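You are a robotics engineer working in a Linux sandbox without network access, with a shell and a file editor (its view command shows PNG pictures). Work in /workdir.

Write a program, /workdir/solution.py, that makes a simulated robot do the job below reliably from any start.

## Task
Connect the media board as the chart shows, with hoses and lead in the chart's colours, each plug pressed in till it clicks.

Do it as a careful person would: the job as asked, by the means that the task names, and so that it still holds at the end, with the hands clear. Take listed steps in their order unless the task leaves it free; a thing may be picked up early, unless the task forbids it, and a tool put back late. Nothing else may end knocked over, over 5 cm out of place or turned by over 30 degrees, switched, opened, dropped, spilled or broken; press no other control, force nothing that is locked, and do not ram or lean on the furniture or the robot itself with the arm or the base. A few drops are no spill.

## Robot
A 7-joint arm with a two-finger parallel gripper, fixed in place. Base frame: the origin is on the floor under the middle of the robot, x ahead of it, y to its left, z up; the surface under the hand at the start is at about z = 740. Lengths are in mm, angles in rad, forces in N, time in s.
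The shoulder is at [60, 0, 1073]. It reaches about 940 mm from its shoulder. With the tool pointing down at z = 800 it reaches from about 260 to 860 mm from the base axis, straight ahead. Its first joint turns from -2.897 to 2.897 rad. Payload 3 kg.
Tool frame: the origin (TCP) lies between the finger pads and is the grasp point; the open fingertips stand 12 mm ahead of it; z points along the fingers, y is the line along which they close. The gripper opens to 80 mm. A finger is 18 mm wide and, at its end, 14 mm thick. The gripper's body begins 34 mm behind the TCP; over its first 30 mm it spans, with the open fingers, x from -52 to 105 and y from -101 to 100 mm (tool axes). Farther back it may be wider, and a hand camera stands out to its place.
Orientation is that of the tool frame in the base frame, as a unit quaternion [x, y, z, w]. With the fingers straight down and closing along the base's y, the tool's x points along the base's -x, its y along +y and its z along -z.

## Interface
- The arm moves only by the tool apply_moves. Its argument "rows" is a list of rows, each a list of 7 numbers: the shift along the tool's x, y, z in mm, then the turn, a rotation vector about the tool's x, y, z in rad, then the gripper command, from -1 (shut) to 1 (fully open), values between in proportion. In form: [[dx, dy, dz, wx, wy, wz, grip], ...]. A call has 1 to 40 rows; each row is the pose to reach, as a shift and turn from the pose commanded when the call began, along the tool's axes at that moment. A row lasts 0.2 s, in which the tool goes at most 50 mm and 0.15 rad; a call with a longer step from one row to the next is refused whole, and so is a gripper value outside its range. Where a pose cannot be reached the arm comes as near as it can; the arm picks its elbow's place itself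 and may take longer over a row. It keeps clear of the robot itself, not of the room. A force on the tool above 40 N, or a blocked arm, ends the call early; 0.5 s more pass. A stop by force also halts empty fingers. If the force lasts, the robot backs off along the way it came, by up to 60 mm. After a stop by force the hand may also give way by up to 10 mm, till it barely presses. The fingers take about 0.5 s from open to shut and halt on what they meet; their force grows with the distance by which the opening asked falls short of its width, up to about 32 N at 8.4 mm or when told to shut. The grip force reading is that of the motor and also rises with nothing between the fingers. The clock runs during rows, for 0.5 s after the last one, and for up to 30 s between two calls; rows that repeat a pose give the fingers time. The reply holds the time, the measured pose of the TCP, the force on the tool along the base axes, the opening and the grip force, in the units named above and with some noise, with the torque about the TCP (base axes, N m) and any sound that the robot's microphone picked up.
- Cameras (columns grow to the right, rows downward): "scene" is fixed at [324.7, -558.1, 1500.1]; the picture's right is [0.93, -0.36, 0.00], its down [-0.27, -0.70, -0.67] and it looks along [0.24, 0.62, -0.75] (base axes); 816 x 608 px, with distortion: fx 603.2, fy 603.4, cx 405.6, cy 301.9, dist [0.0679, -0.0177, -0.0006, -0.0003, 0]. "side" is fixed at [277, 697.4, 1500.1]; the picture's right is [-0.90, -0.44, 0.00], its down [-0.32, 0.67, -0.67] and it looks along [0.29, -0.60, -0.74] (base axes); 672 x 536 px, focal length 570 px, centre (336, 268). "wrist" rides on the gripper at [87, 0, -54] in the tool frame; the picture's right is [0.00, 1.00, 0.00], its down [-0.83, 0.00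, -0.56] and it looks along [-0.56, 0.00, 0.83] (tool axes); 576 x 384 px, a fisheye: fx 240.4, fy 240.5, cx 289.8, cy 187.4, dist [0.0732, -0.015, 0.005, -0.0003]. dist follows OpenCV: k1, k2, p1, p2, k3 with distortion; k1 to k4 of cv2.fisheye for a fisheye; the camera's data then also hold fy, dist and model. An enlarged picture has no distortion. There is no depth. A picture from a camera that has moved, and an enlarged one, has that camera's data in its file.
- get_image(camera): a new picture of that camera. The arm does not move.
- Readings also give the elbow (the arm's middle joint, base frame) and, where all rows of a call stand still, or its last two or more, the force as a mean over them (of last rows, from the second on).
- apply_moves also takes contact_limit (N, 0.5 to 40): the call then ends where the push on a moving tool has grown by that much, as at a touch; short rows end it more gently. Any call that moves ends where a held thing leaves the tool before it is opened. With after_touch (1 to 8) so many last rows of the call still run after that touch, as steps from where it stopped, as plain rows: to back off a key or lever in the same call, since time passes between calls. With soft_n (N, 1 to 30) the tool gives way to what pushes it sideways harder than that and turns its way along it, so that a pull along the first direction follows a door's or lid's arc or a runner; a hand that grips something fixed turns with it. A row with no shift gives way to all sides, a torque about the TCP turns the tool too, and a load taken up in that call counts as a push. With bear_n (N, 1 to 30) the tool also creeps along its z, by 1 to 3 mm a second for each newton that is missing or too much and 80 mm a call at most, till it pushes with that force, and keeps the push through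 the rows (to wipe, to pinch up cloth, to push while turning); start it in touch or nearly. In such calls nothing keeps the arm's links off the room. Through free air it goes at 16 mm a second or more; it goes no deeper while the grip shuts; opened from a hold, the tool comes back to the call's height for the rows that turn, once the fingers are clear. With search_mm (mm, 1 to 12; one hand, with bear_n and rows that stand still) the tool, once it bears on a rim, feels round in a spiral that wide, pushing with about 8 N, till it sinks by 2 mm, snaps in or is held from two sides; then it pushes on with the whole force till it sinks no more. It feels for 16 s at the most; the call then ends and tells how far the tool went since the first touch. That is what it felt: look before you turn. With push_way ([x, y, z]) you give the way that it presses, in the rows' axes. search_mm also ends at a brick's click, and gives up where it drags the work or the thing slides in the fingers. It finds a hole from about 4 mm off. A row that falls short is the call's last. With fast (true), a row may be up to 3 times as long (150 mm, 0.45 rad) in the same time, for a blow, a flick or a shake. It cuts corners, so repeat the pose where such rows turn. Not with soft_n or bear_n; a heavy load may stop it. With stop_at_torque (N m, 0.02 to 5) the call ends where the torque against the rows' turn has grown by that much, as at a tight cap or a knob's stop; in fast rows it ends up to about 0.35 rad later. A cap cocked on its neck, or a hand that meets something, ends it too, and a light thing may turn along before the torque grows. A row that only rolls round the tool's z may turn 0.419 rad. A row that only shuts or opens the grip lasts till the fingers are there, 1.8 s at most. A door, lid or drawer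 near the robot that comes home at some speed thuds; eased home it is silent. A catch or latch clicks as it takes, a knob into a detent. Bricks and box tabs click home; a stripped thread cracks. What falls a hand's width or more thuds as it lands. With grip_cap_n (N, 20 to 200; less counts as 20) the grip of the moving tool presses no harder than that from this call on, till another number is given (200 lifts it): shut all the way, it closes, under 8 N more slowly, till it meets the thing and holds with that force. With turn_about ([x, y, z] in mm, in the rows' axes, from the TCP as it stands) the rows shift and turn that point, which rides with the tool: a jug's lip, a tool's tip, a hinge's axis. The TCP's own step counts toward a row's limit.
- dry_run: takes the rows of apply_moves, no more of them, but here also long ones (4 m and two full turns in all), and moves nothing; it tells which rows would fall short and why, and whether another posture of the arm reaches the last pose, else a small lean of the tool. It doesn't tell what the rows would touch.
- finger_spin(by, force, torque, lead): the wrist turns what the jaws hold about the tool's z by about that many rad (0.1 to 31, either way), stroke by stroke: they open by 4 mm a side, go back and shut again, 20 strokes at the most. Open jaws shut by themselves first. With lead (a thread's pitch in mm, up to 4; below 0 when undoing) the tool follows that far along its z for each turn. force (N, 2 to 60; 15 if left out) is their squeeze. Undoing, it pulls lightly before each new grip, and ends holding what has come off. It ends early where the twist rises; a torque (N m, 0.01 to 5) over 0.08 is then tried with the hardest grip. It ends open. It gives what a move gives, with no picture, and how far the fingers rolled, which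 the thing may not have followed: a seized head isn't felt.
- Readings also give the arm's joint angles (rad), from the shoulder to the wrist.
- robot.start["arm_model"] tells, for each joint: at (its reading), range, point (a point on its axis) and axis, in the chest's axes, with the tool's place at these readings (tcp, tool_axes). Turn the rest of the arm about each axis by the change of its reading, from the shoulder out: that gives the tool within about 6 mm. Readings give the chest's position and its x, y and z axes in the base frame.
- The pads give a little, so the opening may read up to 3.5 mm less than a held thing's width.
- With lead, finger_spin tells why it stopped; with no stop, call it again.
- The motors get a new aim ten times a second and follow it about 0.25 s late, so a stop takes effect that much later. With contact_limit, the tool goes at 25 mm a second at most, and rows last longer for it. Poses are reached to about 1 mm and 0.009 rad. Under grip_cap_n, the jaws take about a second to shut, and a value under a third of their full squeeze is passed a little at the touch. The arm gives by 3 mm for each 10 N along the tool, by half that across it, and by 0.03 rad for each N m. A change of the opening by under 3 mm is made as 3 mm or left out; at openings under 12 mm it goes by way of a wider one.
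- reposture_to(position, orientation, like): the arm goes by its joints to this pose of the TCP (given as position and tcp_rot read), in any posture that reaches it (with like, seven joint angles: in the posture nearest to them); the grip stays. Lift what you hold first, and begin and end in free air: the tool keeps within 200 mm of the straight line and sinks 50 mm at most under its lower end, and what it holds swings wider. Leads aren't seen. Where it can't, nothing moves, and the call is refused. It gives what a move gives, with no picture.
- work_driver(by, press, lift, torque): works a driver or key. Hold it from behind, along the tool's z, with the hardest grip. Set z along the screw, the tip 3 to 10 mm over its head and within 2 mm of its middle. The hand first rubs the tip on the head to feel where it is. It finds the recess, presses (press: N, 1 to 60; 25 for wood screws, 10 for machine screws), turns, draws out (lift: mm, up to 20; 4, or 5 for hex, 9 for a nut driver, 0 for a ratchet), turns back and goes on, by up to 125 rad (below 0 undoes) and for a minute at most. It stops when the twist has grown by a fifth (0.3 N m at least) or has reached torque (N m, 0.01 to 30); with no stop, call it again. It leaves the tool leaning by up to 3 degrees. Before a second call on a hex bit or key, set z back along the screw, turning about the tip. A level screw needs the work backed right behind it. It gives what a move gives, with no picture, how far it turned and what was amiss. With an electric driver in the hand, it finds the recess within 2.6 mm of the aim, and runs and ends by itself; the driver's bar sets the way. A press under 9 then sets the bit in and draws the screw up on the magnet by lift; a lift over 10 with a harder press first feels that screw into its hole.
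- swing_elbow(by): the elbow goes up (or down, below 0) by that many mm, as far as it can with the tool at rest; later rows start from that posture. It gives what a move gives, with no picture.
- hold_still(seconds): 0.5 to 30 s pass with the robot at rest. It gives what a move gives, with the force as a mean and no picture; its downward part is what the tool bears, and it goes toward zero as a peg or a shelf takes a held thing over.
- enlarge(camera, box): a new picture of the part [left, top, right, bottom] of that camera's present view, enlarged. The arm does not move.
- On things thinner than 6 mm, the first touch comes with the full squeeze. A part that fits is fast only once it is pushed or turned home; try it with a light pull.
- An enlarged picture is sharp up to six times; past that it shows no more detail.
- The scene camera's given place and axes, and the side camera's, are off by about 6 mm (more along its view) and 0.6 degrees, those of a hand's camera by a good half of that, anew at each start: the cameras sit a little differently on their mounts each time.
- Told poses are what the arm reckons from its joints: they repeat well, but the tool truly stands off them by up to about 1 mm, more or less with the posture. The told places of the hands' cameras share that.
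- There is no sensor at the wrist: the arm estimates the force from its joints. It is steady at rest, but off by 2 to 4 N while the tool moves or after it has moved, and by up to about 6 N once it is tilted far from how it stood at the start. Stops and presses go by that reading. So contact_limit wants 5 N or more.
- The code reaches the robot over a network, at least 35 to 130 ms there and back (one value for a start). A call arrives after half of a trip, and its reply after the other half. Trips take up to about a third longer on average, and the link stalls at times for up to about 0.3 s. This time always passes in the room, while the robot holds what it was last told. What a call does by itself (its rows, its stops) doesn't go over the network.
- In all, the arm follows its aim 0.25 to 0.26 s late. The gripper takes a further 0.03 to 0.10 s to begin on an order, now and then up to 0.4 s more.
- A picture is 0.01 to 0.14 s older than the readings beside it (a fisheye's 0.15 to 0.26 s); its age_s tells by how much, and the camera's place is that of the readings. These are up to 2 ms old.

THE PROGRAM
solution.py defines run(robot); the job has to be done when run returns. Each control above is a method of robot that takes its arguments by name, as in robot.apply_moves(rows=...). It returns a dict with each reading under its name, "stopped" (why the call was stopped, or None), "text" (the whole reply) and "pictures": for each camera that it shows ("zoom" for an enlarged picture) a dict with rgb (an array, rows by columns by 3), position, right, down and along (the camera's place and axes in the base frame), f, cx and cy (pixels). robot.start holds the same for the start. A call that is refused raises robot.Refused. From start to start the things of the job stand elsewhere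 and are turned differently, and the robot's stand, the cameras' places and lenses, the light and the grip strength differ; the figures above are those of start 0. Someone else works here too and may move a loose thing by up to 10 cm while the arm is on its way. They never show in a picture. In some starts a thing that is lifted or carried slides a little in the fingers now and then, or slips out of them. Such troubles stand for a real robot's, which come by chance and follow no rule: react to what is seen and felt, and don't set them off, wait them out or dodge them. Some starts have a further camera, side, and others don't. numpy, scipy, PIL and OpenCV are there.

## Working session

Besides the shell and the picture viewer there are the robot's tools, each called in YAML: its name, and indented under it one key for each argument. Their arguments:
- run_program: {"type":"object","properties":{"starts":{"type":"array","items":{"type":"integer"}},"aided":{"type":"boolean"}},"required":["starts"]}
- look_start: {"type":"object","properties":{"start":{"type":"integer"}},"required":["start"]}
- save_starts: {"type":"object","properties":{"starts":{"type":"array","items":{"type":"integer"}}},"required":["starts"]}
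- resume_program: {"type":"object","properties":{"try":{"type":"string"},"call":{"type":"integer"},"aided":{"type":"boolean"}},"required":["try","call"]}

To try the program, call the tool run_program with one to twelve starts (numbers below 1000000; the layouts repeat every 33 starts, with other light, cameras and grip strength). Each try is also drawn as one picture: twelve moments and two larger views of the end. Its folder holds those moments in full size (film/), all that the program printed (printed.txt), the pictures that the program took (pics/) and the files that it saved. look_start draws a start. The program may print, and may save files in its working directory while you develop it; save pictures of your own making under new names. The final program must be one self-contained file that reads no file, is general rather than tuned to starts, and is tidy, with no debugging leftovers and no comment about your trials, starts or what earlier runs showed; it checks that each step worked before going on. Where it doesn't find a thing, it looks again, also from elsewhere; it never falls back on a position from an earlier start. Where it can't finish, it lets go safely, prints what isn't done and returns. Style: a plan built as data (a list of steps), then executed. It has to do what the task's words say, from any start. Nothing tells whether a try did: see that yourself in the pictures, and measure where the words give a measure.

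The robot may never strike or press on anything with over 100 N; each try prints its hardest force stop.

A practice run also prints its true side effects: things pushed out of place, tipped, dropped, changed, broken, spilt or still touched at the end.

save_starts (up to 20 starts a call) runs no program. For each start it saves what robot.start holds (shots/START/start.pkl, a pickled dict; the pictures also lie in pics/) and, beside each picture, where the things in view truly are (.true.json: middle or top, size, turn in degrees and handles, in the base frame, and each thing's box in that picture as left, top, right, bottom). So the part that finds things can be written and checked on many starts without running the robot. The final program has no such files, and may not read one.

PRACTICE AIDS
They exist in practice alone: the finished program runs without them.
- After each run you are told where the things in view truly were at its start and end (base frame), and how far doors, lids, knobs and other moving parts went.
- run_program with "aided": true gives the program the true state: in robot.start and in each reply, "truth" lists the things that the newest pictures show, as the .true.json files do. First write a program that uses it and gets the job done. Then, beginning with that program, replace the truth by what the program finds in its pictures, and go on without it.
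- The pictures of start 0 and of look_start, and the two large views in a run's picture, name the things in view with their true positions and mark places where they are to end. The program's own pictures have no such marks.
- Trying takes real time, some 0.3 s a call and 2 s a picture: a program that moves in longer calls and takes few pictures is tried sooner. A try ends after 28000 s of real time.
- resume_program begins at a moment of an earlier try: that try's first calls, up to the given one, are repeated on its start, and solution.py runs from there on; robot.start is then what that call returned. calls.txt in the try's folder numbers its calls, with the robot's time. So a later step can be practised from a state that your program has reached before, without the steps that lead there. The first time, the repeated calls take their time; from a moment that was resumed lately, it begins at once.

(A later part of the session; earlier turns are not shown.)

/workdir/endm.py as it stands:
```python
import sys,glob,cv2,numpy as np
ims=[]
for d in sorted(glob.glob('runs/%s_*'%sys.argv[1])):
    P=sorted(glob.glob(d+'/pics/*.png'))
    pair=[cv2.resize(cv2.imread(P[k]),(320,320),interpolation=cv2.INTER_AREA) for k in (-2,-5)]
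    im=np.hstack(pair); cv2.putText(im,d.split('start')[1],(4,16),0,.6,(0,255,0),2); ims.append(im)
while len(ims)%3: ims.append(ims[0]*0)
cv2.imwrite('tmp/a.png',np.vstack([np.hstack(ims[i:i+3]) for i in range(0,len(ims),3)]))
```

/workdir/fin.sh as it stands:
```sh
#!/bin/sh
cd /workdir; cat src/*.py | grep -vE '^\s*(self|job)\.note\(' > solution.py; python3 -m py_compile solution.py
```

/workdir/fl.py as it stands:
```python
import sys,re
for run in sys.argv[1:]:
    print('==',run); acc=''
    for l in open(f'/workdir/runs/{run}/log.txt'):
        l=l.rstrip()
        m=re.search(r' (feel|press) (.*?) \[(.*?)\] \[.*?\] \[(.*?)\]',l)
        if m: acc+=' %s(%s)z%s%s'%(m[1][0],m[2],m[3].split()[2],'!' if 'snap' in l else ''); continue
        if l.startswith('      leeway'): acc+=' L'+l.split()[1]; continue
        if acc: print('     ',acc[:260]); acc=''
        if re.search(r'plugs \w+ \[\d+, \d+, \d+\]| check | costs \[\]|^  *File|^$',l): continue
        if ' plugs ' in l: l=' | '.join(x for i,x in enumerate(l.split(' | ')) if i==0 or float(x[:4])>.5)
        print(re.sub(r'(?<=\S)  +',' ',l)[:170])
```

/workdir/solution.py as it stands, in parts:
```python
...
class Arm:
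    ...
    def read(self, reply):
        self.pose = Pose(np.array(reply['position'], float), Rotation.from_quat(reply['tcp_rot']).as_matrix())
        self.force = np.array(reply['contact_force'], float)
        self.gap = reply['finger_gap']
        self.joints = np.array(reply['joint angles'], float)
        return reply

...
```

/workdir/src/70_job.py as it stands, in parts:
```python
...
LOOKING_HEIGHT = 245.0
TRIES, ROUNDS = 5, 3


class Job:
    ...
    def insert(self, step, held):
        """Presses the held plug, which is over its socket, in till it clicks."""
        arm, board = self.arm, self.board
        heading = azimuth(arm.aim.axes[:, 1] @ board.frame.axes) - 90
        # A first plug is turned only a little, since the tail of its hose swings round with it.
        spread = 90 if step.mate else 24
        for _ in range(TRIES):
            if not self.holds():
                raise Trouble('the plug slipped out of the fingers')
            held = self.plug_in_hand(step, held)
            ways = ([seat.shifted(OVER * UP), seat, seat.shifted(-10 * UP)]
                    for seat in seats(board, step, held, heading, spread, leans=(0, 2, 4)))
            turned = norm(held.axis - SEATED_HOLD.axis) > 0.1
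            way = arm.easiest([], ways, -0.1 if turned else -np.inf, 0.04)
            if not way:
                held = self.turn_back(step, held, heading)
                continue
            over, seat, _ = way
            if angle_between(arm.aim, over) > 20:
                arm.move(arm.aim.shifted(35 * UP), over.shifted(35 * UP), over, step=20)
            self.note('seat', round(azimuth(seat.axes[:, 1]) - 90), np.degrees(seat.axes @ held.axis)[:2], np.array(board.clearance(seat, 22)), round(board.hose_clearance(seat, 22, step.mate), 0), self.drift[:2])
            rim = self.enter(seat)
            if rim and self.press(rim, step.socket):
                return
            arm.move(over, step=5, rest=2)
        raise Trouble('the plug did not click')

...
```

run_program:
  starts: [537820,114,63333]
  aided: false

```text
start 537820: the program ran to its end; ended at 959 s after 612 calls; force stops 0; side effects: none; picture: runs/056_start537820/film.png
truly, at the start (base frame, mm): blue hose middle [389.0, -99.0, 744.0]; blue hose plug middle [380.0, 50.0, 747.0], turned -177.0 degrees; blue hose plug middle [398.0, -248.0, 747.0], turned -178.0 degrees; blue hose middle [539.0, 360.0, 744.0]; blue hose plug middle [591.0, 500.0, 747.0], turned 159.0 degrees; blue hose plug middle [488.0, 220.0, 747.0], turned 158.0 degrees; red hose middle [395.0, 354.0, 744.0]; red hose plug middle [391.0, 503.0, 747.0], turned -177.0 degrees; red hose plug middle [398.0, 204.0, 747.0], turned -178.0 degrees; red hose middle [489.0, -30.0, 744.0]; red hose plug middle [496.0, 119.0, 747.0], turned 179.0 degrees; red hose plug middle [482.0, -180.0, 747.0], turned 178.0 degrees; yellow hose middle [447.0, 360.0, 744.0]; yellow hose plug middle [447.0, 509.0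, 747.0], turned -179.0 degrees; yellow hose plug middle [448.0, 210.0, 747.0], turned -180.0 degrees; yellow hose middle [425.0, -72.0, 744.0]
truly, at the end (base frame, mm): blue hose middle [694.0, 32.0, 878.0]; blue hose plug middle [698.0, -38.0, 803.0], turned 63.0 degrees; blue hose plug middle [698.0, 92.0, 803.0], turned -102.0 degrees; blue hose middle [695.0, 258.0, 878.0]; blue hose plug middle [698.0, 318.0, 803.0], turned 75.0 degrees; blue hose plug middle [698.0, 188.0, 803.0], turned -127.0 degrees; red hose middle [611.0, 25.0, 879.0]; red hose plug middle [645.0, 68.0, 803.0], turned 48.0 degrees; red hose plug middle [592.0, -38.0, 803.0], turned -75.0 degrees; red hose middle [651.0, 242.0, 874.0]; red hose plug middle [657.0, 318.0, 803.0], turned 40.0 degrees; red hose plug middle [645.0, 162.0, 803.0], turned -110.0 degrees; yellow hose middle [589.0, 258.0, 878.0]; yellow hose plug middle [587.0, 318.0, 803.0], turned 56.0 degrees; yellow hose plug middle [592.0, 188.0, 803.0], turned -123.0 degrees; yellow hose middle [618.0, 28.0, 877.0]
filter in: test.
switch out: test.
switch sig: test.
switch sig: the hand met something beside the plug.
switch sig: the hand met something beside the plug.
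valve in: test.
torch cold: test.
torch cold: its plug had to be moved clear first.
switch in: test.
torch gas: test.
All plugs have clicked and are home.

start 114: the program ran to its end; ended at 2580 s after 1984 calls; force stops 3, the hardest at 48 N; side effects: none; picture: runs/056_start114/film.png
truly, at the start (base frame, mm): blue hose middle [561.0, -143.0, 744.0]; blue hose plug middle [565.0, 7.0, 747.0], turned 178.0 degrees; blue hose plug middle [558.0, -292.0, 747.0], turned 177.0 degrees; blue hose middle [660.0, 343.0, 744.0]; blue hose plug middle [648.0, 492.0, 747.0], turned -176.0 degrees; blue hose plug middle [672.0, 194.0, 747.0], turned -177.0 degrees; red hose middle [560.0, 309.0, 744.0]; red hose plug middle [560.0, 459.0, 747.0], turned -178.0 degrees; red hose plug middle [560.0, 160.0, 747.0], turned -179.0 degrees; red hose middle [640.0, -77.0, 744.0]; red hose plug middle [643.0, 73.0, 747.0], turned -179.0 degrees; red hose plug middle [637.0, -226.0, 747.0], turned -180.0 degrees; yellow hose middle [611.0, 304.0, 744.0]; yellow hose plug middle [595.0, 453.0, 747.0], turned -173.0 degrees; yellow hose plug middle [626.0, 155.0, 747.0], turned -174.0 degrees; yellow hose middle [608.0, -83.0, 744.0]
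truly, at the end (base frame, mm): blue hose middle [844.0, 256.0, 878.0]; blue hose plug middle [848.0, 188.0, 803.0], turned 50.0 degrees; blue hose plug middle [848.0, 317.0, 803.0], turned -150.0 degrees; blue hose middle [853.0, 32.0, 878.0]; blue hose plug middle [849.0, -38.0, 803.0], turned 57.0 degrees; blue hose plug middle [848.0, 92.0, 803.0], turned -82.0 degrees; red hose middle [759.0, 27.0, 837.0]; red hose plug middle [741.0, -39.0, 803.0], turned 141.0 degrees; red hose plug middle [795.0, 68.0, 803.0], turned 167.0 degrees; red hose middle [774.0, 238.0, 845.0]; red hose plug middle [795.0, 162.0, 803.0], turned 58.0 degrees; red hose plug middle [807.0, 318.0, 803.0], turned -141.0 degrees; yellow hose middle [760.0, 249.0, 847.0]; yellow hose plug middle [743.0, 187.0, 803.0], turned 127.0 degrees; yellow hose plug middle [737.0, 319.0, 803.0], turned -147.0 degrees; yellow hose middle [751.0, 17.0, 862.0]
filter in: test.
switch out: test.
switch out: the hand met something beside the plug.
switch out: the hand met something beside the plug.
switch out: the hand met something beside the plug.
switch out: the hand met something beside the plug.
switch sig: test.
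valve in: test.
valve in: the hand met something beside the plug.
valve in: the hand met something beside the plug.
torch cold: test.
torch cold: the hand met something beside the plug.
torch cold: the hand met something beside the plug.
torch cold: the hand met something beside the plug.
torch cold: its plug had to be moved clear first.
switch in: test.
torch gas: the hand met something beside the plug.
torch gas: test.
valve in: the plug is no longer home.
supply warm: the plug did not click.
valve in: its plug lies where it cannot be reached.
valve in: its plug had to be moved clear first.
supply warm: the plug is no longer home.
supply cold: the plug is no longer home.
filter out: the plug did not click.
filter out: the plug did not click.
supply cold: the fingers did not get the plug.
supply warm: the plug is no longer home.
valve out: the plug is no longer home.
supply cold: the plug is no longer home.
supply cold: the fingers did not get the plug.
supply warm: the plug is no longer home.
supply cold: the plug is no longer home.
valve out: its plug lies where it cannot be reached.
valve out: the hand met something beside the plug.
valve out: its plug had to be moved clear first.
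valve out: its plug had to be moved clear first.
valve out: its plug had to be moved clear first.
supply cold: the fingers did not get the plug.
supply warm: the plug is no longer home.
supply cold: the plug is no longer home.
supply cold: the fingers did not get the plug.
supply warm: the plug is no longer home.
supply cold: the plug is no longer home.
Not connected: supply cold, supply warm.

start 63333: the program ran to its end; ended at 1104 s after 697 calls; force stops 0; side effects: none; picture: runs/056_start63333/film.png
truly, at the start (base frame, mm): blue hose middle [441.0, -24.0, 744.0]; blue hose plug middle [430.0, 125.0, 747.0], turned -177.0 degrees; blue hose plug middle [451.0, -173.0, 747.0], turned -178.0 degrees; blue hose middle [525.0, 321.0, 744.0]; blue hose plug middle [527.0, 471.0, 747.0], turned 179.0 degrees; blue hose plug middle [524.0, 172.0, 747.0], turned 178.0 degrees; red hose middle [430.0, 339.0, 744.0]; red hose plug middle [421.0, 488.0, 747.0], turned -175.0 degrees; red hose plug middle [438.0, 190.0, 747.0], turned -176.0 degrees; red hose middle [525.0, -47.0, 744.0]; red hose plug middle [526.0, 103.0, 747.0], turned -178.0 degrees; red hose plug middle [525.0, -196.0, 747.0], turned -179.0 degrees; yellow hose middle [470.0, 320.0, 744.0]; yellow hose plug middle [462.0, 469.0, 747.0], turned -176.0 degrees; yellow hose plug middle [478.0, 170.0, 747.0], turned -177.0 degrees; yellow hose middle [477.0, -44.0, 744.0]
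truly, at the end (base frame, mm): blue hose middle [750.0, 31.0, 879.0]; blue hose plug middle [748.0, 92.0, 803.0], turned 73.0 degrees; blue hose plug middle [749.0, -38.0, 803.0], turned -115.0 degrees; blue hose middle [745.0, 259.0, 878.0]; blue hose plug middle [748.0, 318.0, 803.0], turned 33.0 degrees; blue hose plug middle [748.0, 188.0, 803.0], turned -130.0 degrees; red hose middle [699.0, 240.0, 876.0]; red hose plug middle [707.0, 318.0, 804.0], turned 55.0 degrees; red hose plug middle [696.0, 163.0, 803.0], turned -121.0 degrees; red hose middle [664.0, 20.0, 880.0]; red hose plug middle [643.0, -37.0, 803.0], turned 129.0 degrees; red hose plug middle [695.0, 68.0, 803.0], turned -136.0 degrees; yellow hose middle [652.0, 261.0, 860.0]; yellow hose plug middle [637.0, 319.0, 803.0], turned 48.0 degrees; yellow hose plug middle [642.0, 188.0, 804.0], turned -139.0 degrees; yellow hose middle [669.0, 32.0, 877.0]
filter in: test.
supply cold: its plug had to be moved clear first.
switch out: test.
switch sig: test.
switch sig: its plug had to be moved clear first.
supply alarm: its plug lies where it cannot be reached.
supply alarm: its plug lies where it cannot be reached.
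supply alarm: its plug lies where it cannot be reached.
supply alarm: its plug lies where it cannot be reached.
supply alarm: its plug lies where it cannot be reached.
valve in: test.
torch cold: test.
switch in: test.
torch gas: test.
torch warm: the fingers did not get the plug.
All plugs have clicked and are home.
```

```bash
cd /workdir && for s in 537820 114 63333; do echo == $s; grep -E "thud|NOTE (way|land|not)|Error|out of reach" runs/056_start$s/log.txt | cut -c1-150; done
```

```text
== 537820
== 114
1515.2 NOTE not home supply warm 2.3999999999999995
1788.2 NOTE way back failed
2063.4 NOTE not home supply cold 4.04
2072.3 NOTE not home supply warm 2.76
2122.6 NOTE not home supply cold 3.9599999999999995
2131.9 NOTE not home supply warm 3.4399999999999995
2296.3 NOTE land again 0.04524040395318707
2473.7 NOTE not home supply cold 4.04
2481.8 NOTE not home supply warm 3.24
2533.3 NOTE not home supply cold 3.92
2541.8 NOTE not home supply warm 3.3199999999999994
== 63333
   !! 341.0 apply_moves stopped in row 6: the held thing left the tool; the commanded pose is now the measured one ['heard: thud', 'stopped in row 6: 
341.0 NOTE way back failed
473.6 NOTE land again 35.0
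```

```bash
cd /workdir && python3 fl.py 056_start63333 | awk '$1+0>=320 && $1+0<=345 || /!! 3[2-4]/' | cut -c1-170; echo; python3 fl.py 056_start63333 | awk '$1+0>=440 && $1+0<=530' | cut -c1-110; echo; grep -E "DONE|TROUBLE|!!" runs/056_start114/log.txt | awk '($1=="!!"?$2:$1)+0>=900' | grep -v "changed by as much" | cut -c1-130 | head -32
```

```text
320.3 near 0.66 40 -84 46
324.3 down err [-0.1 0.2 0.5] [0.4 1.2 0.6] [] [ 0.2 0.7 -0.3 2.1 1.3 1. 0.3]
338.8 TROUBLE switch sig test 13.8
   !! 341.0 apply_moves stopped in row 6: the held thing left the tool; the commanded pose is now the measured one ['heard: thud', 'stopped in row 6: the held thing left 
341.0 NOTE way back failed

440.6 plugs black [62, 63] 0.64 [-94.5 227.9 9.2] 80 -1 | 0.55 [-93.6 208.5 5.6] -84 10
440.6 TROUBLE supply alarm its plug lies where it cannot be reached 80.0
447.5 plugs black [64, 65] 0.62 [-93.2 228.8 8.2] 78 -2 | 0.54 [-94.6 208.1 7. ] -82 8
447.5 TROUBLE supply alarm its plug lies where it cannot be reached 80.0
454.6 plugs black [66, 67] 0.63 [-93.2 228.9 8.2] 79 -3 | 0.52 [-93.9 209. 6.1] -82 9
454.6 TROUBLE supply alarm its plug lies where it cannot be reached 80.0
461.4 plugs black [68, 69] 0.62 [-93.9 228.1 8.8] 80 -1 | 0.52 [-94.3 208.6 6.4] -82 9
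461.4 TROUBLE supply alarm its plug lies where it cannot be reached 80.0
473.6 NOTE land again 35.0
487.1 held v70 fit 0.66 tip along -0.3 n -1.6 y 0.1 pitch -1.1 gap 14.0 [ 0.9 0.7 -0.5 1.9 1.9 0.2 -1.6]
487.1 seat 24 [-0. -0.] [4.2 9.5] -6.0 [-0.6 0.4]
496.6 DONE switch sig wall 732 call 321
504.2 plugs black [71, 72] 0.73 [-173.5 102.9 8.4] 154 0
504.2 costs [56, 59, 62, 62, 66]
509.7 near 0.7 56 -23 51
513.8 down err [ 0.4 -0.5 0.8] [0.9 0.8 0.1] [] [0.2 0.7 0.1 1.9 0.5 1.1 0.3]
519.2 held v74 fit 0.58 tip along 0.8 n 1.2 y 0.3 pitch 1.1 gap 13.8 [ 1.5 1.1 -1. 2. -0.2 -0.2 1.4]
519.2 seat -8 [-0. -0.] [ 7. 22.] 30.0 [-1. 0.2]
528.3 DONE supply alarm wall 772 call 352

910.9 TROUBLE torch gas test 13.7
969.0 DONE torch gas wall 1316 call 663
   !! 986.6 apply_moves None ['heard: pop', 'stops so far: 1, the hardest at 40 N']
996.0 DONE torch warm wall 1348 call 684
1027.6 DONE valve out wall 1381 call 708
1087.7 DONE switch out wall 1450 call 748
1257.5 TROUBLE supply warm the plug did not click 13.7
1327.4 DONE supply warm wall 1899 call 954
1369.8 TROUBLE valve in its plug lies where it cannot be reached 79.9
1417.2 TROUBLE valve in its plug had to be moved clear first 13.3
1500.9 DONE valve in wall 2202 call 1094
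1599.1 DONE torch cold wall 2375 call 1169
1784.6 TROUBLE filter out the plug did not click 13.3
   !! 1788.2 apply_moves stopped in row 10: the force on the tool passed its limit at 48 N (the readings are from after the stop);
2003.6 TROUBLE filter out the plug did not click 14.1
   !! 2007.5 apply_moves stopped in row 3: the force on the tool passed its limit at 45 N (the readings are from after the stop); 
   !! 2014.2 apply_moves None ['heard: pop', 'stops so far: 3, the hardest at 48 N']
2047.3 DONE filter out wall 3274 call 1547
2070.7 TROUBLE supply cold the fingers did not get the plug 22.9
2130.4 TROUBLE supply cold the fingers did not get the plug 22.9
2175.9 TROUBLE valve out its plug lies where it cannot be reached 79.9
2197.4 TROUBLE valve out the hand met something beside the plug 22.9
2222.9 TROUBLE valve out its plug had to be moved clear first 14.4
2251.3 TROUBLE valve out its plug had to be moved clear first 13.7
2280.8 TROUBLE valve out its plug had to be moved clear first 14.1
   !! 2296.3 apply_moves None ['heard: pop', 'stops so far: 3, the hardest at 48 N']
2381.7 DONE torch gas wall 3836 call 1816
2455.8 DONE valve out wall 4004 call 1878
2480.2 TROUBLE supply cold the fingers did not get the plug 22.9
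2540.3 TROUBLE supply cold the fingers did not get the plug 22.9
```

View /workdir/runs/056_start114/film.png

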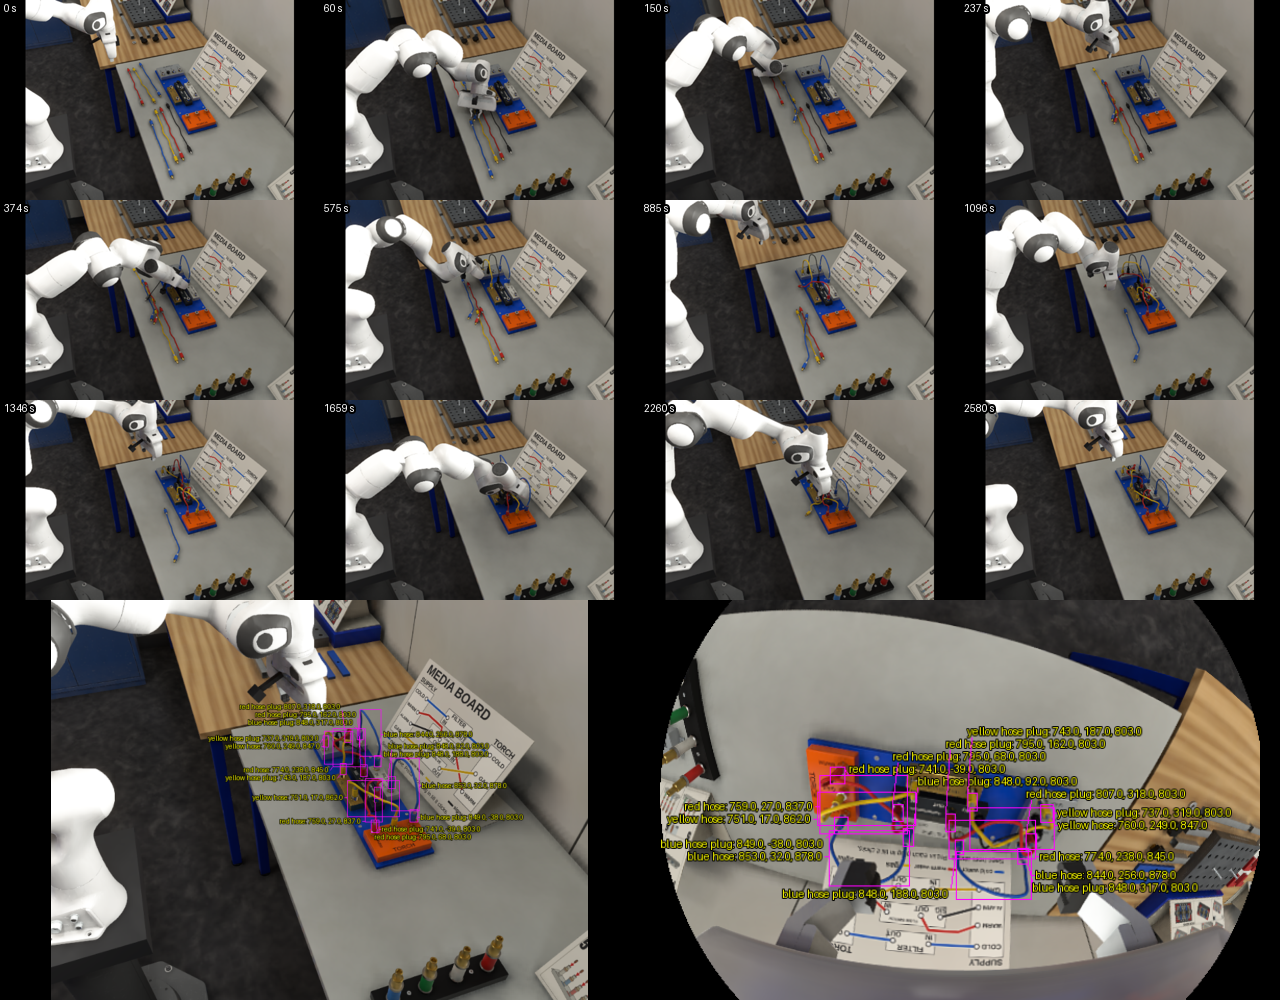

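```bash
cd /workdir && python3 - <<'E'
def sub(p,a,b):
    s=open(p).read(); assert s.count(a)==1,(p,a); open(p,'w').write(s.replace(a,b))
J='src/70_job.py'
sub(J,"TRIES, ROUNDS = 5, 3\n","# How often a held plug is offered to its socket, a step is tried, and the plan is gone through.\nOFFERS, TRIES, ROUNDS = 5, 8, 3\n")
sub(J,"for _ in range(TRIES):","for _ in range(OFFERS):")
E
./fin.sh; cp solution.py final_v9.py; rm -rf src_v9; cp -r src src_v9; md5sum solution.py; awk 'length>120' solution.py; grep -nE "note|pickle|open\(|imwrite|truth" solution.py; python3 -m pyflakes solution.py 2>&1 | head; sed -n '/    def enter/,/    def regrip/p' solution.py
```

```text
7afb7754aa1e4aa2977980b6f38827d8  solution.py
python3.13: No module named pyflakes
    def enter(self, seat, depth=2.0):
        """Sets the held plug's tip at least so deep into the socket, feeling round if it lands on the rim.

        Gives the pose with the tip level with the rim and over the bore, or None if the bore is not found.
        The bore draws the yielding arm to its middle; that drift is kept, to aim better next time.
        """
        arm, facing = self.arm, turn(UP, heading_and_lean(seat)[0])
        rim = seat.shifted(TIP_LENGTH * UP + facing @ self.drift)
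        arm.move(rim.shifted(7 * UP), step=15)
        for reach, angle in FEELS:
            aim = rim.shifted(reach * facing @ toward(angle))
            arm.move(aim.shifted(3.5 * UP), step=5)
            arm.move(aim.shifted(-5.5 * UP), step=3, rest=1, pressing=True)
            if arm.pose.at[2] < rim.at[2] - depth:
                off = (arm.pose.at - rim.at) * [1, 1, 0]
                self.drift = np.clip(self.drift + 0.5 * off @ facing, -1.5, 1.5)
                return rim.shifted(off)
        return None

    def press(self, rim, socket):
        """Presses the entered plug home, rocking it a little if it sticks; tells whether it clicked."""
        arm = self.arm
        lever = rim.at - self.board.mouth(socket) - 4 * UP
        for depth, pitch, roll in PRESSES:
            rock = turn(rim.axes[:, 1], pitch) @ turn(np.cross(rim.axes[:, 1], UP), roll)
            aim = Pose(rim.at - depth * UP + rock @ lever - lever, rock @ rim.axes)
            reply = arm.move(aim, step=3, rest=1, pressing=True)
            clicked = 'snap' in reply['text']
            sunk = rim.at[2] - arm.pose.at[2]
            jammed = sunk < 4 or (sunk < 8 and norm((arm.pose.at - aim.at)[:2]) > 2)
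            if clicked or jammed or reply['stopped'] or arm.force[2] > 33:
                break
        arm.move(arm.pose, step=4, pressing=True)
        return clicked

    def turn_back(self, step, held, heading):
        """Turns a plug back between the loosened pads while the bore holds its tip; gives how it should then sit."""
        arm, board = self.arm, self.board
        wanted = pivoted(held, SEATED_HOLD.axis)
        seat = holding(wanted, board.plug_in(step.socket).at, -UP, board.toward(heading + 90))
        swing = seat.axes @ (held.tip - wanted.tip)
        seat = seat.shifted(-swing)
        rim = self.enter(seat, depth=0.9) if min(board.clearance(seat.shifted(6 * UP), OPEN_GAP)) > 1 else None
        if not rim:
            raise Trouble('the plug has turned too far in the fingers')
        arm.move(rim.shifted(-5 * UP), gap=LOOSE_GAP, rest=4, pressing=True)
        arm.move(rim.shifted(swing + PLAY * unit(swing) - 8 * UP), step=1, pressing=True)
        arm.move(arm.aim, gap=0, pressing=True)
        arm.move(arm.pose, arm.pose.shifted(14 * UP), step=4, rest=2)
        return wanted

    def insert(self, step, held):
        """Presses the held plug, which is over its socket, in till it clicks."""
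        arm, board = self.arm, self.board
        heading = azimuth(arm.aim.axes[:, 1] @ board.frame.axes) - 90
        # A first plug is turned only a little, since the tail of its hose swings round with it.
        spread = 90 if step.mate else 24
        for _ in range(OFFERS):
            if not self.holds():
                raise Trouble('the plug slipped out of the fingers')
            held = self.plug_in_hand(step, held)
            ways = ([seat.shifted(OVER * UP), seat, seat.shifted(-10 * UP)]
                    for seat in seats(board, step, held, heading, spread, leans=(0, 2, 4)))
            turned = norm(held.axis - SEATED_HOLD.axis) > 0.1
            way = arm.easiest([], ways, -0.1 if turned else -np.inf, 0.04)
            if not way:
                held = self.turn_back(step, held, heading)
                continue
            over, seat, _ = way
            if angle_between(arm.aim, over) > 20:
                arm.move(arm.aim.shifted(35 * UP), over.shifted(35 * UP), over, step=20)
            rim = self.enter(seat)
            if rim and self.press(rim, step.socket):
                return
            arm.move(over, step=5, rest=2)
        raise Trouble('the plug did not click')

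    def withdraw(self):
        """Opens the fingers a little and draws them back from a seated plug."""
        self.arm.move(self.arm.aim, gap=OPEN_GAP, pressing=True)
        self.arm.move(*withdrawal(self.arm.aim))

    def deliver(self, step, held, way):
        """Carries the held plug over its socket, presses it home and draws the hand back."""
        self.carry(way)
        if not step.mate:
            self.way_back = laying_way(self.board, step, held)
        self.insert(step, held)
        self.way_back = []
        self.board.seat(step)
        self.withdraw()

    def connect(self, step, choosy):
        """Fetches the step's plug and puts it into its socket."""
        grasp, views, way = self.choose(step, choosy)
        self.take(step, grasp, views)
        self.landings[step.socket] = way[np.argmax([pose.at[2] for pose in way]):-1]
        self.deliver(step, grasp.held, way[:-1])

    def regrip(self, step):
```

run_program:
  starts: [334517,443305,610956,70690,787471,936312,628107,658334,918480,327208,65272]
  aided: false

```text
start 334517: the program ran to its end; ended at 533 s after 370 calls; force stops 0; side effects: none; picture: runs/057_start334517/film.png
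truly, at the start (base frame, mm): blue hose middle [491.0, -54.0, 744.0]; blue hose plug middle [477.0, 95.0, 747.0], turned -176.0 degrees; blue hose plug middle [504.0, -203.0, 747.0], turned -177.0 degrees; blue hose middle [601.0, 367.0, 744.0]; blue hose plug middle [587.0, 515.0, 747.0], turned 176.0 degrees; blue hose plug middle [630.0, 221.0, 747.0], turned -172.0 degrees; red hose middle [484.0, 346.0, 744.0]; red hose plug middle [483.0, 495.0, 747.0], turned -178.0 degrees; red hose plug middle [484.0, 196.0, 747.0], turned -179.0 degrees; red hose middle [581.0, -107.0, 744.0]; red hose plug middle [590.0, 42.0, 747.0], turned 179.0 degrees; red hose plug middle [571.0, -256.0, 747.0], turned 178.0 degrees; yellow hose middle [560.0, 280.0, 744.0]; yellow hose plug middle [538.0, 428.0, 747.0], turned -173.0 degrees; yellow hose plug middle [577.0, 131.0, 747.0], turned -177.0 degrees; yellow hose middle [548.0, -33.0, 744.0]
truly, at the end (base frame, mm): blue hose middle [799.0, 31.0, 879.0]; blue hose plug middle [798.0, 92.0, 803.0], turned 74.0 degrees; blue hose plug middle [798.0, -38.0, 803.0], turned -117.0 degrees; blue hose middle [800.0, 257.0, 879.0]; blue hose plug middle [798.0, 188.0, 803.0], turned 53.0 degrees; blue hose plug middle [798.0, 318.0, 803.0], turned -157.0 degrees; red hose middle [752.0, 242.0, 875.0]; red hose plug middle [745.0, 162.0, 803.0], turned 66.0 degrees; red hose plug middle [757.0, 318.0, 803.0], turned -136.0 degrees; red hose middle [713.0, 23.0, 879.0]; red hose plug middle [746.0, 68.0, 803.0], turned 36.0 degrees; red hose plug middle [692.0, -38.0, 803.0], turned -70.0 degrees; yellow hose middle [691.0, 254.0, 879.0]; yellow hose plug middle [692.0, 188.0, 803.0], turned 45.0 degrees; yellow hose plug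 middle [687.0, 318.0, 803.0], turned -134.0 degrees; yellow hose middle [720.0, 30.0, 877.0]
All plugs have clicked and are home.

start 443305: the program ran to its end; ended at 570 s after 393 calls; force stops 0; side effects: none; picture: runs/057_start443305/film.png
truly, at the start (base frame, mm): blue hose middle [445.0, -169.0, 744.0]; blue hose plug middle [448.0, -20.0, 747.0], turned 178.0 degrees; blue hose plug middle [443.0, -319.0, 747.0], turned 177.0 degrees; blue hose middle [557.0, 315.0, 744.0]; blue hose plug middle [575.0, 463.0, 747.0], turned 172.0 degrees; blue hose plug middle [540.0, 166.0, 747.0], turned 171.0 degrees; red hose middle [437.0, 302.0, 744.0]; red hose plug middle [439.0, 452.0, 747.0], turned -179.0 degrees; red hose plug middle [434.0, 153.0, 747.0], turned -180.0 degrees; red hose middle [535.0, -115.0, 744.0]; red hose plug middle [539.0, 34.0, 747.0], turned -179.0 degrees; red hose plug middle [531.0, -265.0, 747.0], turned 180.0 degrees; yellow hose middle [486.0, 252.0, 744.0]; yellow hose plug middle [477.0, 401.0, 747.0], turned -176.0 degrees; yellow hose plug middle [496.0, 103.0, 747.0], turned -177.0 degrees; yellow hose middle [552.0, -187.0, 744.0]
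truly, at the end (base frame, mm): blue hose middle [749.0, -20.0, 879.0]; blue hose plug middle [748.0, 42.0, 803.0], turned 74.0 degrees; blue hose plug middle [748.0, -88.0, 803.0], turned -118.0 degrees; blue hose middle [748.0, 207.0, 879.0]; blue hose plug middle [748.0, 138.0, 803.0], turned 53.0 degrees; blue hose plug middle [748.0, 268.0, 803.0], turned -150.0 degrees; red hose middle [700.0, 192.0, 875.0]; red hose plug middle [695.0, 112.0, 803.0], turned 67.0 degrees; red hose plug middle [707.0, 268.0, 803.0], turned -141.0 degrees; red hose middle [660.0, -25.0, 878.0]; red hose plug middle [695.0, 18.0, 803.0], turned 39.0 degrees; red hose plug middle [642.0, -88.0, 803.0], turned -61.0 degrees; yellow hose middle [640.0, 204.0, 880.0]; yellow hose plug middle [642.0, 138.0, 803.0], turned 45.0 degrees; yellow hose plug middle [637.0, 268.0, 803.0], turned -134.0 degrees; yellow hose middle [669.0, -22.0, 877.0]
switch sig: its plug had to be moved clear first.
All plugs have clicked and are home.

start 610956: the program ran to its end; ended at 567 s after 374 calls; force stops 0; side effects: none; picture: runs/057_start610956/film.png
truly, at the start (base frame, mm): blue hose middle [483.0, 66.0, 744.0]; blue hose plug middle [471.0, 215.0, 747.0], turned -177.0 degrees; blue hose plug middle [495.0, -83.0, 747.0], turned -177.0 degrees; blue hose middle [610.0, 444.0, 744.0]; blue hose plug middle [606.0, 594.0, 747.0], turned -180.0 degrees; blue hose plug middle [614.0, 295.0, 747.0], turned 180.0 degrees; red hose middle [483.0, 431.0, 744.0]; red hose plug middle [496.0, 580.0, 747.0], turned 177.0 degrees; red hose plug middle [471.0, 282.0, 747.0], turned 176.0 degrees; red hose middle [573.0, 116.0, 744.0]; red hose plug middle [573.0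, 265.0, 747.0], turned -178.0 degrees; red hose plug middle [571.0, -34.0, 747.0], turned -179.0 degrees; yellow hose middle [551.0, 456.0, 744.0]; yellow hose plug middle [572.0, 604.0, 747.0], turned 173.0 degrees; yellow hose plug middle [531.0, 308.0, 747.0], turned 172.0 degrees; yellow hose middle [598.0, 53.0, 744.0]
truly, at the end (base frame, mm): blue hose middle [800.0, 131.0, 879.0]; blue hose plug middle [798.0, 192.0, 803.0], turned 76.0 degrees; blue hose plug middle [798.0, 62.0, 803.0], turned -117.0 degrees; blue hose middle [800.0, 356.0, 879.0]; blue hose plug middle [798.0, 288.0, 803.0], turned 53.0 degrees; blue hose plug middle [798.0, 418.0, 803.0], turned -149.0 degrees; red hose middle [752.0, 342.0, 875.0]; red hose plug middle [745.0, 262.0, 803.0], turned 67.0 degrees; red hose plug middle [757.0, 418.0, 803.0], turned -140.0 degrees; red hose middle [713.0, 123.0, 879.0]; red hose plug middle [745.0, 168.0, 803.0], turned 36.0 degrees; red hose plug middle [692.0, 62.0, 803.0], turned -62.0 degrees; yellow hose middle [693.0, 355.0, 879.0]; yellow hose plug middle [692.0, 288.0, 803.0], turned 45.0 degrees; yellow hose plug middle [687.0, 418.0, 803.0], turned -134.0 degrees; yellow hose middle [720.0, 129.0, 877.0]
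All plugs have clicked and are home.

start 70690: the program ran to its end; ended at 524 s after 358 calls; force stops 0; side effects: none; picture: runs/057_start70690/film.png
truly, at the start (base frame, mm): blue hose middle [532.0, -137.0, 744.0]; blue hose plug middle [521.0, 12.0, 747.0], turned -177.0 degrees; blue hose plug middle [542.0, -287.0, 747.0], turned -178.0 degrees; blue hose middle [659.0, 304.0, 744.0]; blue hose plug middle [655.0, 453.0, 747.0], turned -179.0 degrees; blue hose plug middle [663.0, 154.0, 747.0], turned 180.0 degrees; red hose middle [545.0, 286.0, 744.0]; red hose plug middle [549.0, 436.0, 747.0], turned -179.0 degrees; red hose plug middle [540.0, 137.0, 747.0], turned 180.0 degrees; red hose middle [634.0, -75.0, 744.0]; red hose plug middle [629.0, 74.0, 747.0], turned -176.0 degrees; red hose plug middle [639.0, -224.0, 747.0], turned -177.0 degrees; yellow hose middle [603.0, 286.0, 744.0]; yellow hose plug middle [597.0, 436.0, 747.0], turned -177.0 degrees; yellow hose plug middle [608.0, 137.0, 747.0], turned -178.0 degrees; yellow hose middle [582.0, -153.0, 744.0]
truly, at the end (base frame, mm): blue hose middle [849.0, -19.0, 879.0]; blue hose plug middle [848.0, 42.0, 803.0], turned 76.0 degrees; blue hose plug middle [848.0, -88.0, 803.0], turned -118.0 degrees; blue hose middle [848.0, 207.0, 879.0]; blue hose plug middle [848.0, 138.0, 803.0], turned 53.0 degrees; blue hose plug middle [848.0, 268.0, 803.0], turned -149.0 degrees; red hose middle [801.0, 192.0, 875.0]; red hose plug middle [795.0, 112.0, 803.0], turned 67.0 degrees; red hose plug middle [807.0, 268.0, 803.0], turned -138.0 degrees; red hose middle [761.0, -25.0, 878.0]; red hose plug middle [742.0, -88.0, 803.0], turned 90.0 degrees;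 red hose plug middle [795.0, 18.0, 803.0], turned -134.0 degrees; yellow hose middle [741.0, 205.0, 879.0]; yellow hose plug middle [742.0, 138.0, 803.0], turned 45.0 degrees; yellow hose plug middle [737.0, 268.0, 802.0], turned -134.0 degrees; yellow hose middle [768.0, -23.0, 877.0]
All plugs have clicked and are home.

start 787471: the program ran to its end; ended at 592 s after 403 calls; force stops 0; side effects: none; picture: runs/057_start787471/film.png
truly, at the start (base frame, mm): blue hose middle [442.0, -178.0, 744.0]; blue hose plug middle [433.0, -29.0, 747.0], turned -177.0 degrees; blue hose plug middle [451.0, -327.0, 747.0], turned -178.0 degrees; blue hose middle [572.0, 262.0, 744.0]; blue hose plug middle [565.0, 411.0, 747.0], turned -178.0 degrees; blue hose plug middle [578.0, 113.0, 747.0], turned -179.0 degrees; red hose middle [434.0, 310.0, 744.0]; red hose plug middle [421.0, 459.0, 747.0], turned -173.0 degrees; red hose plug middle [448.0, 161.0, 747.0], turned -174.0 degrees; red hose middle [549.0, -53.0, 744.0]; red hose plug middle [540.0, 96.0, 747.0], turned 179.0 degrees; red hose plug middle [564.0, -202.0, 747.0], turned -176.0 degrees; yellow hose middle [481.0, 308.0, 744.0]; yellow hose plug middle [476.0, 457.0, 747.0], turned -178.0 degrees; yellow hose plug middle [485.0, 158.0, 747.0], turned -178.0 degrees; yellow hose middle [515.0, -174.0, 744.0]
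truly, at the end (base frame, mm): blue hose middle [749.0, -19.0, 879.0]; blue hose plug middle [748.0, 42.0, 803.0], turned 78.0 degrees; blue hose plug middle [748.0, -88.0, 803.0], turned -118.0 degrees; blue hose middle [749.0, 206.0, 879.0]; blue hose plug middle [748.0, 138.0, 803.0], turned 49.0 degrees; blue hose plug middle [748.0, 268.0, 803.0], turned -148.0 degrees; red hose middle [701.0, 192.0, 875.0]; red hose plug middle [695.0, 112.0, 803.0], turned 67.0 degrees; red hose plug middle [707.0, 268.0, 803.0], turned -139.0 degrees; red hose middle [662.0, -29.0, 879.0]; red hose plug middle [642.0, -88.0, 803.0], turned 129.0 degrees; red hose plug middle [695.0, 18.0, 803.0], turned -137.0 degrees; yellow hose middle [642.0, 204.0, 879.0]; yellow hose plug middle [642.0, 138.0, 803.0], turned 45.0 degrees; yellow hose plug middle [637.0, 268.0, 803.0], turned -133.0 degrees; yellow hose middle [669.0, -21.0, 877.0]
switch in: its plug had to be moved clear first.
All plugs have clicked and are home.

start 936312: the program ran to its end; ended at 540 s after 370 calls; force stops 0; side effects: none; picture: runs/057_start936312/film.png
truly, at the start (base frame, mm): blue hose middle [420.0, -28.0, 744.0]; blue hose plug middle [420.0, 122.0, 747.0], turned 179.0 degrees; blue hose plug middle [420.0, -177.0, 747.0], turned 178.0 degrees; blue hose middle [600.0, 432.0, 745.0]; blue hose plug middle [618.0, 580.0, 747.0], turned 175.0 degrees; blue hose plug middle [582.0, 283.0, 747.0], turned -9.0 degrees; red hose middle [429.0, 365.0, 744.0]; red hose plug middle [428.0, 514.0, 747.0], turned -177.0 degrees; red hose plug middle [430.0, 215.0, 747.0], turned -178.0 degrees; red hose middle [502.0, -76.0, 750.0]; red hose plug middle [493.0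, 73.0, 747.0], turned 3.0 degrees; red hose plug middle [501.0, -225.0, 748.0], turned 180.0 degrees; yellow hose middle [492.0, 305.0, 744.0]; yellow hose plug middle [490.0, 455.0, 747.0], turned -179.0 degrees; yellow hose plug middle [494.0, 156.0, 747.0], turned -179.0 degrees; yellow hose middle [516.0, -15.0, 744.0]
truly, at the end (base frame, mm): blue hose middle [749.0, 30.0, 879.0]; blue hose plug middle [748.0, 92.0, 803.0], turned 75.0 degrees; blue hose plug middle [748.0, -38.0, 803.0], turned -117.0 degrees; blue hose middle [750.0, 257.0, 879.0]; blue hose plug middle [748.0, 188.0, 803.0], turned 8.0 degrees; blue hose plug middle [748.0, 318.0, 803.0], turned -118.0 degrees; red hose middle [701.0, 243.0, 875.0]; red hose plug middle [695.0, 162.0, 803.0], turned 67.0 degrees; red hose plug middle [707.0, 318.0, 803.0], turned -137.0 degrees; red hose middle [667.0, 17.0, 881.0]; red hose plug middle [696.0, 68.0, 803.0], turned 132.0 degrees; red hose plug middle [642.0, -38.0, 803.0], turned -139.0 degrees; yellow hose middle [641.0, 255.0, 879.0]; yellow hose plug middle [642.0, 188.0, 803.0], turned 45.0 degrees; yellow hose plug middle [637.0, 318.0, 803.0], turned -133.0 degrees; yellow hose middle [670.0, 30.0, 878.0]
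All plugs have clicked and are home.

start 628107: the program ran to its end; ended at 532 s after 365 calls; force stops 0; side effects: none; picture: runs/057_start628107/film.png
truly, at the start (base frame, mm): blue hose middle [539.0, -158.0, 744.0]; blue hose plug middle [525.0, -9.0, 747.0], turned -176.0 degrees; blue hose plug middle [553.0, -307.0, 747.0], turned -177.0 degrees; blue hose middle [685.0, 257.0, 744.0]; blue hose plug middle [739.0, 397.0, 747.0], turned 158.0 degrees; blue hose plug middle [632.0, 117.0, 747.0], turned 157.0 degrees; red hose middle [521.0, 235.0, 744.0]; red hose plug middle [521.0, 384.0, 747.0], turned -178.0 degrees; red hose plug middle [521.0, 85.0, 747.0], turned -179.0 degrees; red hose middle [623.0, -158.0, 744.0]; red hose plug middle [623.0, -9.0, 747.0], turned -178.0 degrees; red hose plug middle [622.0, -308.0, 747.0], turned -179.0 degrees; yellow hose middle [573.0, 236.0, 744.0]; yellow hose plug middle [584.0, 385.0, 747.0], turned 176.0 degrees; yellow hose plug middle [561.0, 87.0, 747.0], turned 175.0 degrees; yellow hose middle [580.0, -184.0, 744.0]
truly, at the end (base frame, mm): blue hose middle [849.0, -70.0, 879.0]; blue hose plug middle [848.0, -8.0, 803.0], turned 76.0 degrees; blue hose plug middle [848.0, -138.0, 803.0], turned -117.0 degrees; blue hose middle [849.0, 156.0, 879.0]; blue hose plug middle [848.0, 88.0, 803.0], turned 49.0 degrees; blue hose plug middle [848.0, 218.0, 803.0], turned -149.0 degrees; red hose middle [802.0, 145.0, 875.0]; red hose plug middle [795.0, 62.0, 803.0], turned 66.0 degrees; red hose plug middle [807.0, 218.0, 803.0], turned -138.0 degrees; red hose middle [762.0, -77.0, 879.0]; red hose plug middle [742.0, -138.0, 803.0], turned 100.0 degrees;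 red hose plug middle [795.0, -32.0, 803.0], turned -139.0 degrees; yellow hose middle [741.0, 155.0, 879.0]; yellow hose plug middle [742.0, 88.0, 803.0], turned 46.0 degrees; yellow hose plug middle [737.0, 218.0, 803.0], turned -133.0 degrees; yellow hose middle [769.0, -72.0, 877.0]
All plugs have clicked and are home.

start 658334: the program ran to its end; ended at 525 s after 365 calls; force stops 0; side effects: none; picture: runs/057_start658334/film.png
truly, at the start (base frame, mm): blue hose middle [484.0, 11.0, 744.0]; blue hose plug middle [473.0, 160.0, 747.0], turned -177.0 degrees; blue hose plug middle [494.0, -138.0, 747.0], turned -178.0 degrees; blue hose middle [613.0, 401.0, 744.0]; blue hose plug middle [590.0, 549.0, 747.0], turned -172.0 degrees; blue hose plug middle [637.0, 253.0, 747.0], turned -173.0 degrees; red hose middle [509.0, 376.0, 744.0]; red hose plug middle [518.0, 525.0, 747.0], turned 179.0 degrees; red hose plug middle [499.0, 226.0, 747.0], turned 178.0 degrees; red hose middle [598.0, 122.0, 744.0]; red hose plug middle [587.0, 271.0, 747.0], turned -177.0 degrees; red hose plug middle [605.0, -27.0, 747.0], turned -180.0 degrees; yellow hose middle [531.0, 456.0, 744.0]; yellow hose plug middle [546.0, 605.0, 747.0], turned 175.0 degrees; yellow hose plug middle [516.0, 307.0, 747.0], turned 174.0 degrees; yellow hose middle [550.0, 14.0, 744.0]
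truly, at the end (base frame, mm): blue hose middle [798.0, 131.0, 879.0]; blue hose plug middle [798.0, 192.0, 803.0], turned 78.0 degrees; blue hose plug middle [798.0, 62.0, 803.0], turned -118.0 degrees; blue hose middle [799.0, 357.0, 879.0]; blue hose plug middle [798.0, 288.0, 803.0], turned 49.0 degrees; blue hose plug middle [798.0, 419.0, 803.0], turned -147.0 degrees; red hose middle [752.0, 344.0, 874.0]; red hose plug middle [757.0, 418.0, 803.0], turned 40.0 degrees; red hose plug middle [745.0, 262.0, 803.0], turned -110.0 degrees; red hose middle [713.0, 124.0, 879.0]; red hose plug middle [692.0, 63.0, 803.0], turned 97.0 degrees; red hose plug middle [745.0, 168.0, 803.0], turned -127.0 degrees; yellow hose middle [691.0, 355.0, 879.0]; yellow hose plug middle [692.0, 288.0, 803.0], turned 46.0 degrees; yellow hose plug middle [687.0, 418.0, 803.0], turned -132.0 degrees; yellow hose middle [720.0, 129.0, 877.0]
All plugs have clicked and are home.

start 918480: the program ran to its end; ended at 569 s after 387 calls; force stops 1, the hardest at 47 N; side effects: none; picture: runs/057_start918480/film.png
truly, at the start (base frame, mm): blue hose middle [499.0, -9.0, 744.0]; blue hose plug middle [497.0, 140.0, 747.0], turned 180.0 degrees; blue hose plug middle [500.0, -159.0, 747.0], turned 179.0 degrees; blue hose middle [624.0, 363.0, 744.0]; blue hose plug middle [644.0, 511.0, 747.0], turned 172.0 degrees; blue hose plug middle [605.0, 215.0, 747.0], turned 171.0 degrees; red hose middle [483.0, 365.0, 744.0]; red hose plug middle [480.0, 515.0, 747.0], turned -177.0 degrees; red hose plug middle [485.0, 216.0, 747.0], turned -178.0 degrees; red hose middle [593.0, -4.0, 744.0]; red hose plug middle [594.0, 146.0, 747.0], turned -178.0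 degrees; red hose plug middle [592.0, -153.0, 747.0], turned -179.0 degrees; yellow hose middle [544.0, 364.0, 744.0]; yellow hose plug middle [548.0, 513.0, 747.0], turned 179.0 degrees; yellow hose plug middle [540.0, 214.0, 747.0], turned 178.0 degrees; yellow hose middle [543.0, -31.0, 744.0]
truly, at the end (base frame, mm): blue hose middle [799.0, 81.0, 879.0]; blue hose plug middle [798.0, 142.0, 803.0], turned 76.0 degrees; blue hose plug middle [798.0, 12.0, 803.0], turned -117.0 degrees; blue hose middle [798.0, 307.0, 880.0]; blue hose plug middle [798.0, 238.0, 804.0], turned 54.0 degrees; blue hose plug middle [798.0, 368.0, 803.0], turned -147.0 degrees; red hose middle [752.0, 293.0, 875.0]; red hose plug middle [745.0, 212.0, 803.0], turned 67.0 degrees; red hose plug middle [757.0, 368.0, 803.0], turned -140.0 degrees; red hose middle [711.0, 74.0, 878.0]; red hose plug middle [692.0, 12.0, 803.0], turned 90.0 degrees; red hose plug middle [745.0, 118.0, 803.0], turned -140.0 degrees; yellow hose middle [691.0, 305.0, 879.0]; yellow hose plug middle [692.0, 238.0, 803.0], turned 45.0 degrees; yellow hose plug middle [687.0, 368.0, 803.0], turned -134.0 degrees; yellow hose middle [720.0, 78.0, 877.0]
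All plugs have clicked and are home.

start 327208: the program ran to its end; ended at 536 s after 353 calls; force stops 0; side effects: none; picture: runs/057_start327208/film.png
truly, at the start (base frame, mm): blue hose middle [539.0, -95.0, 744.0]; blue hose plug middle [541.0, 55.0, 747.0], turned 179.0 degrees; blue hose plug middle [538.0, -244.0, 747.0], turned 178.0 degrees; blue hose middle [652.0, 276.0, 744.0]; blue hose plug middle [634.0, 424.0, 747.0], turned -174.0 degrees; blue hose plug middle [671.0, 128.0, 747.0], turned -175.0 degrees; red hose middle [538.0, 297.0, 744.0]; red hose plug middle [530.0, 446.0, 747.0], turned -175.0 degrees; red hose plug middle [546.0, 147.0, 747.0], turned -176.0 degrees; red hose middle [639.0, -100.0, 744.0]; red hose plug middle [631.0, 50.0, 747.0], turned -175.0 degrees; red hose plug middle [647.0, -249.0, 747.0], turned -176.0 degrees; yellow hose middle [602.0, 290.0, 744.0]; yellow hose plug middle [597.0, 440.0, 747.0], turned -178.0 degrees; yellow hose plug middle [606.0, 141.0, 747.0], turned -178.0 degrees; yellow hose middle [592.0, -155.0, 744.0]
truly, at the end (base frame, mm): blue hose middle [848.0, -19.0, 879.0]; blue hose plug middle [848.0, 42.0, 803.0], turned 77.0 degrees; blue hose plug middle [848.0, -88.0, 803.0], turned -117.0 degrees; blue hose middle [850.0, 207.0, 879.0]; blue hose plug middle [848.0, 139.0, 803.0], turned 52.0 degrees; blue hose plug middle [848.0, 268.0, 803.0], turned -153.0 degrees; red hose middle [802.0, 193.0, 875.0]; red hose plug middle [795.0, 112.0, 803.0], turned 67.0 degrees; red hose plug middle [807.0, 268.0, 803.0], turned -141.0 degrees; red hose middle [762.0, -27.0, 879.0]; red hose plug middle [742.0, -88.0, 803.0], turned 108.0 degrees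; red hose plug middle [795.0, 18.0, 803.0], turned -134.0 degrees; yellow hose middle [741.0, 205.0, 879.0]; yellow hose plug middle [742.0, 138.0, 803.0], turned 43.0 degrees; yellow hose plug middle [737.0, 268.0, 803.0], turned -131.0 degrees; yellow hose middle [769.0, -22.0, 877.0]
All plugs have clicked and are home.

start 65272: the program ran to its end; ended at 535 s after 362 calls; force stops 0; side effects: none; picture: runs/057_start65272/film.png
truly, at the start (base frame, mm): blue hose middle [499.0, -153.0, 744.0]; blue hose plug middle [499.0, -3.0, 747.0], turned 179.0 degrees; blue hose plug middle [498.0, -302.0, 747.0], turned 178.0 degrees; blue hose middle [625.0, 311.0, 744.0]; blue hose plug middle [658.0, 457.0, 747.0], turned 166.0 degrees; blue hose plug middle [593.0, 165.0, 747.0], turned 166.0 degrees; red hose middle [469.0, 268.0, 744.0]; red hose plug middle [469.0, 417.0, 747.0], turned -178.0 degrees; red hose plug middle [469.0, 118.0, 747.0], turned -179.0 degrees; red hose middle [585.0, -135.0, 744.0]; red hose plug middle [584.0, 14.0, 747.0], turned -178.0 degrees; red hose plug middle [585.0, -285.0, 747.0], turned -179.0 degrees; yellow hose middle [520.0, 299.0, 744.0]; yellow hose plug middle [522.0, 448.0, 747.0], turned 180.0 degrees; yellow hose plug middle [518.0, 149.0, 747.0], turned 179.0 degrees; yellow hose middle [531.0, -71.0, 744.0]
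truly, at the end (base frame, mm): blue hose middle [799.0, -20.0, 879.0]; blue hose plug middle [798.0, 42.0, 803.0], turned 78.0 degrees; blue hose plug middle [798.0, -88.0, 803.0], turned -120.0 degrees; blue hose middle [800.0, 207.0, 879.0]; blue hose plug middle [798.0, 138.0, 803.0], turned 54.0 degrees; blue hose plug middle [798.0, 268.0, 803.0], turned -151.0 degrees; red hose middle [752.0, 193.0, 875.0]; red hose plug middle [745.0, 112.0, 803.0], turned 66.0 degrees; red hose plug middle [757.0, 268.0, 803.0], turned -140.0 degrees; red hose middle [711.0, -25.0, 878.0]; red hose plug middle [692.0, -88.0, 803.0], turned 86.0 degrees; red hose plug middle [745.0, 18.0, 803.0], turned -139.0 degrees; yellow hose middle [691.0, 205.0, 879.0]; yellow hose plug middle [692.0, 138.0, 803.0], turned 45.0 degrees; yellow hose plug middle [687.0, 268.0, 803.0], turned -134.0 degrees; yellow hose middle [717.0, -23.0, 877.0]
All plugs have clicked and are home.
```

```bash
cd /workdir && python3 endm.py 057
```

```text
(no output)
```

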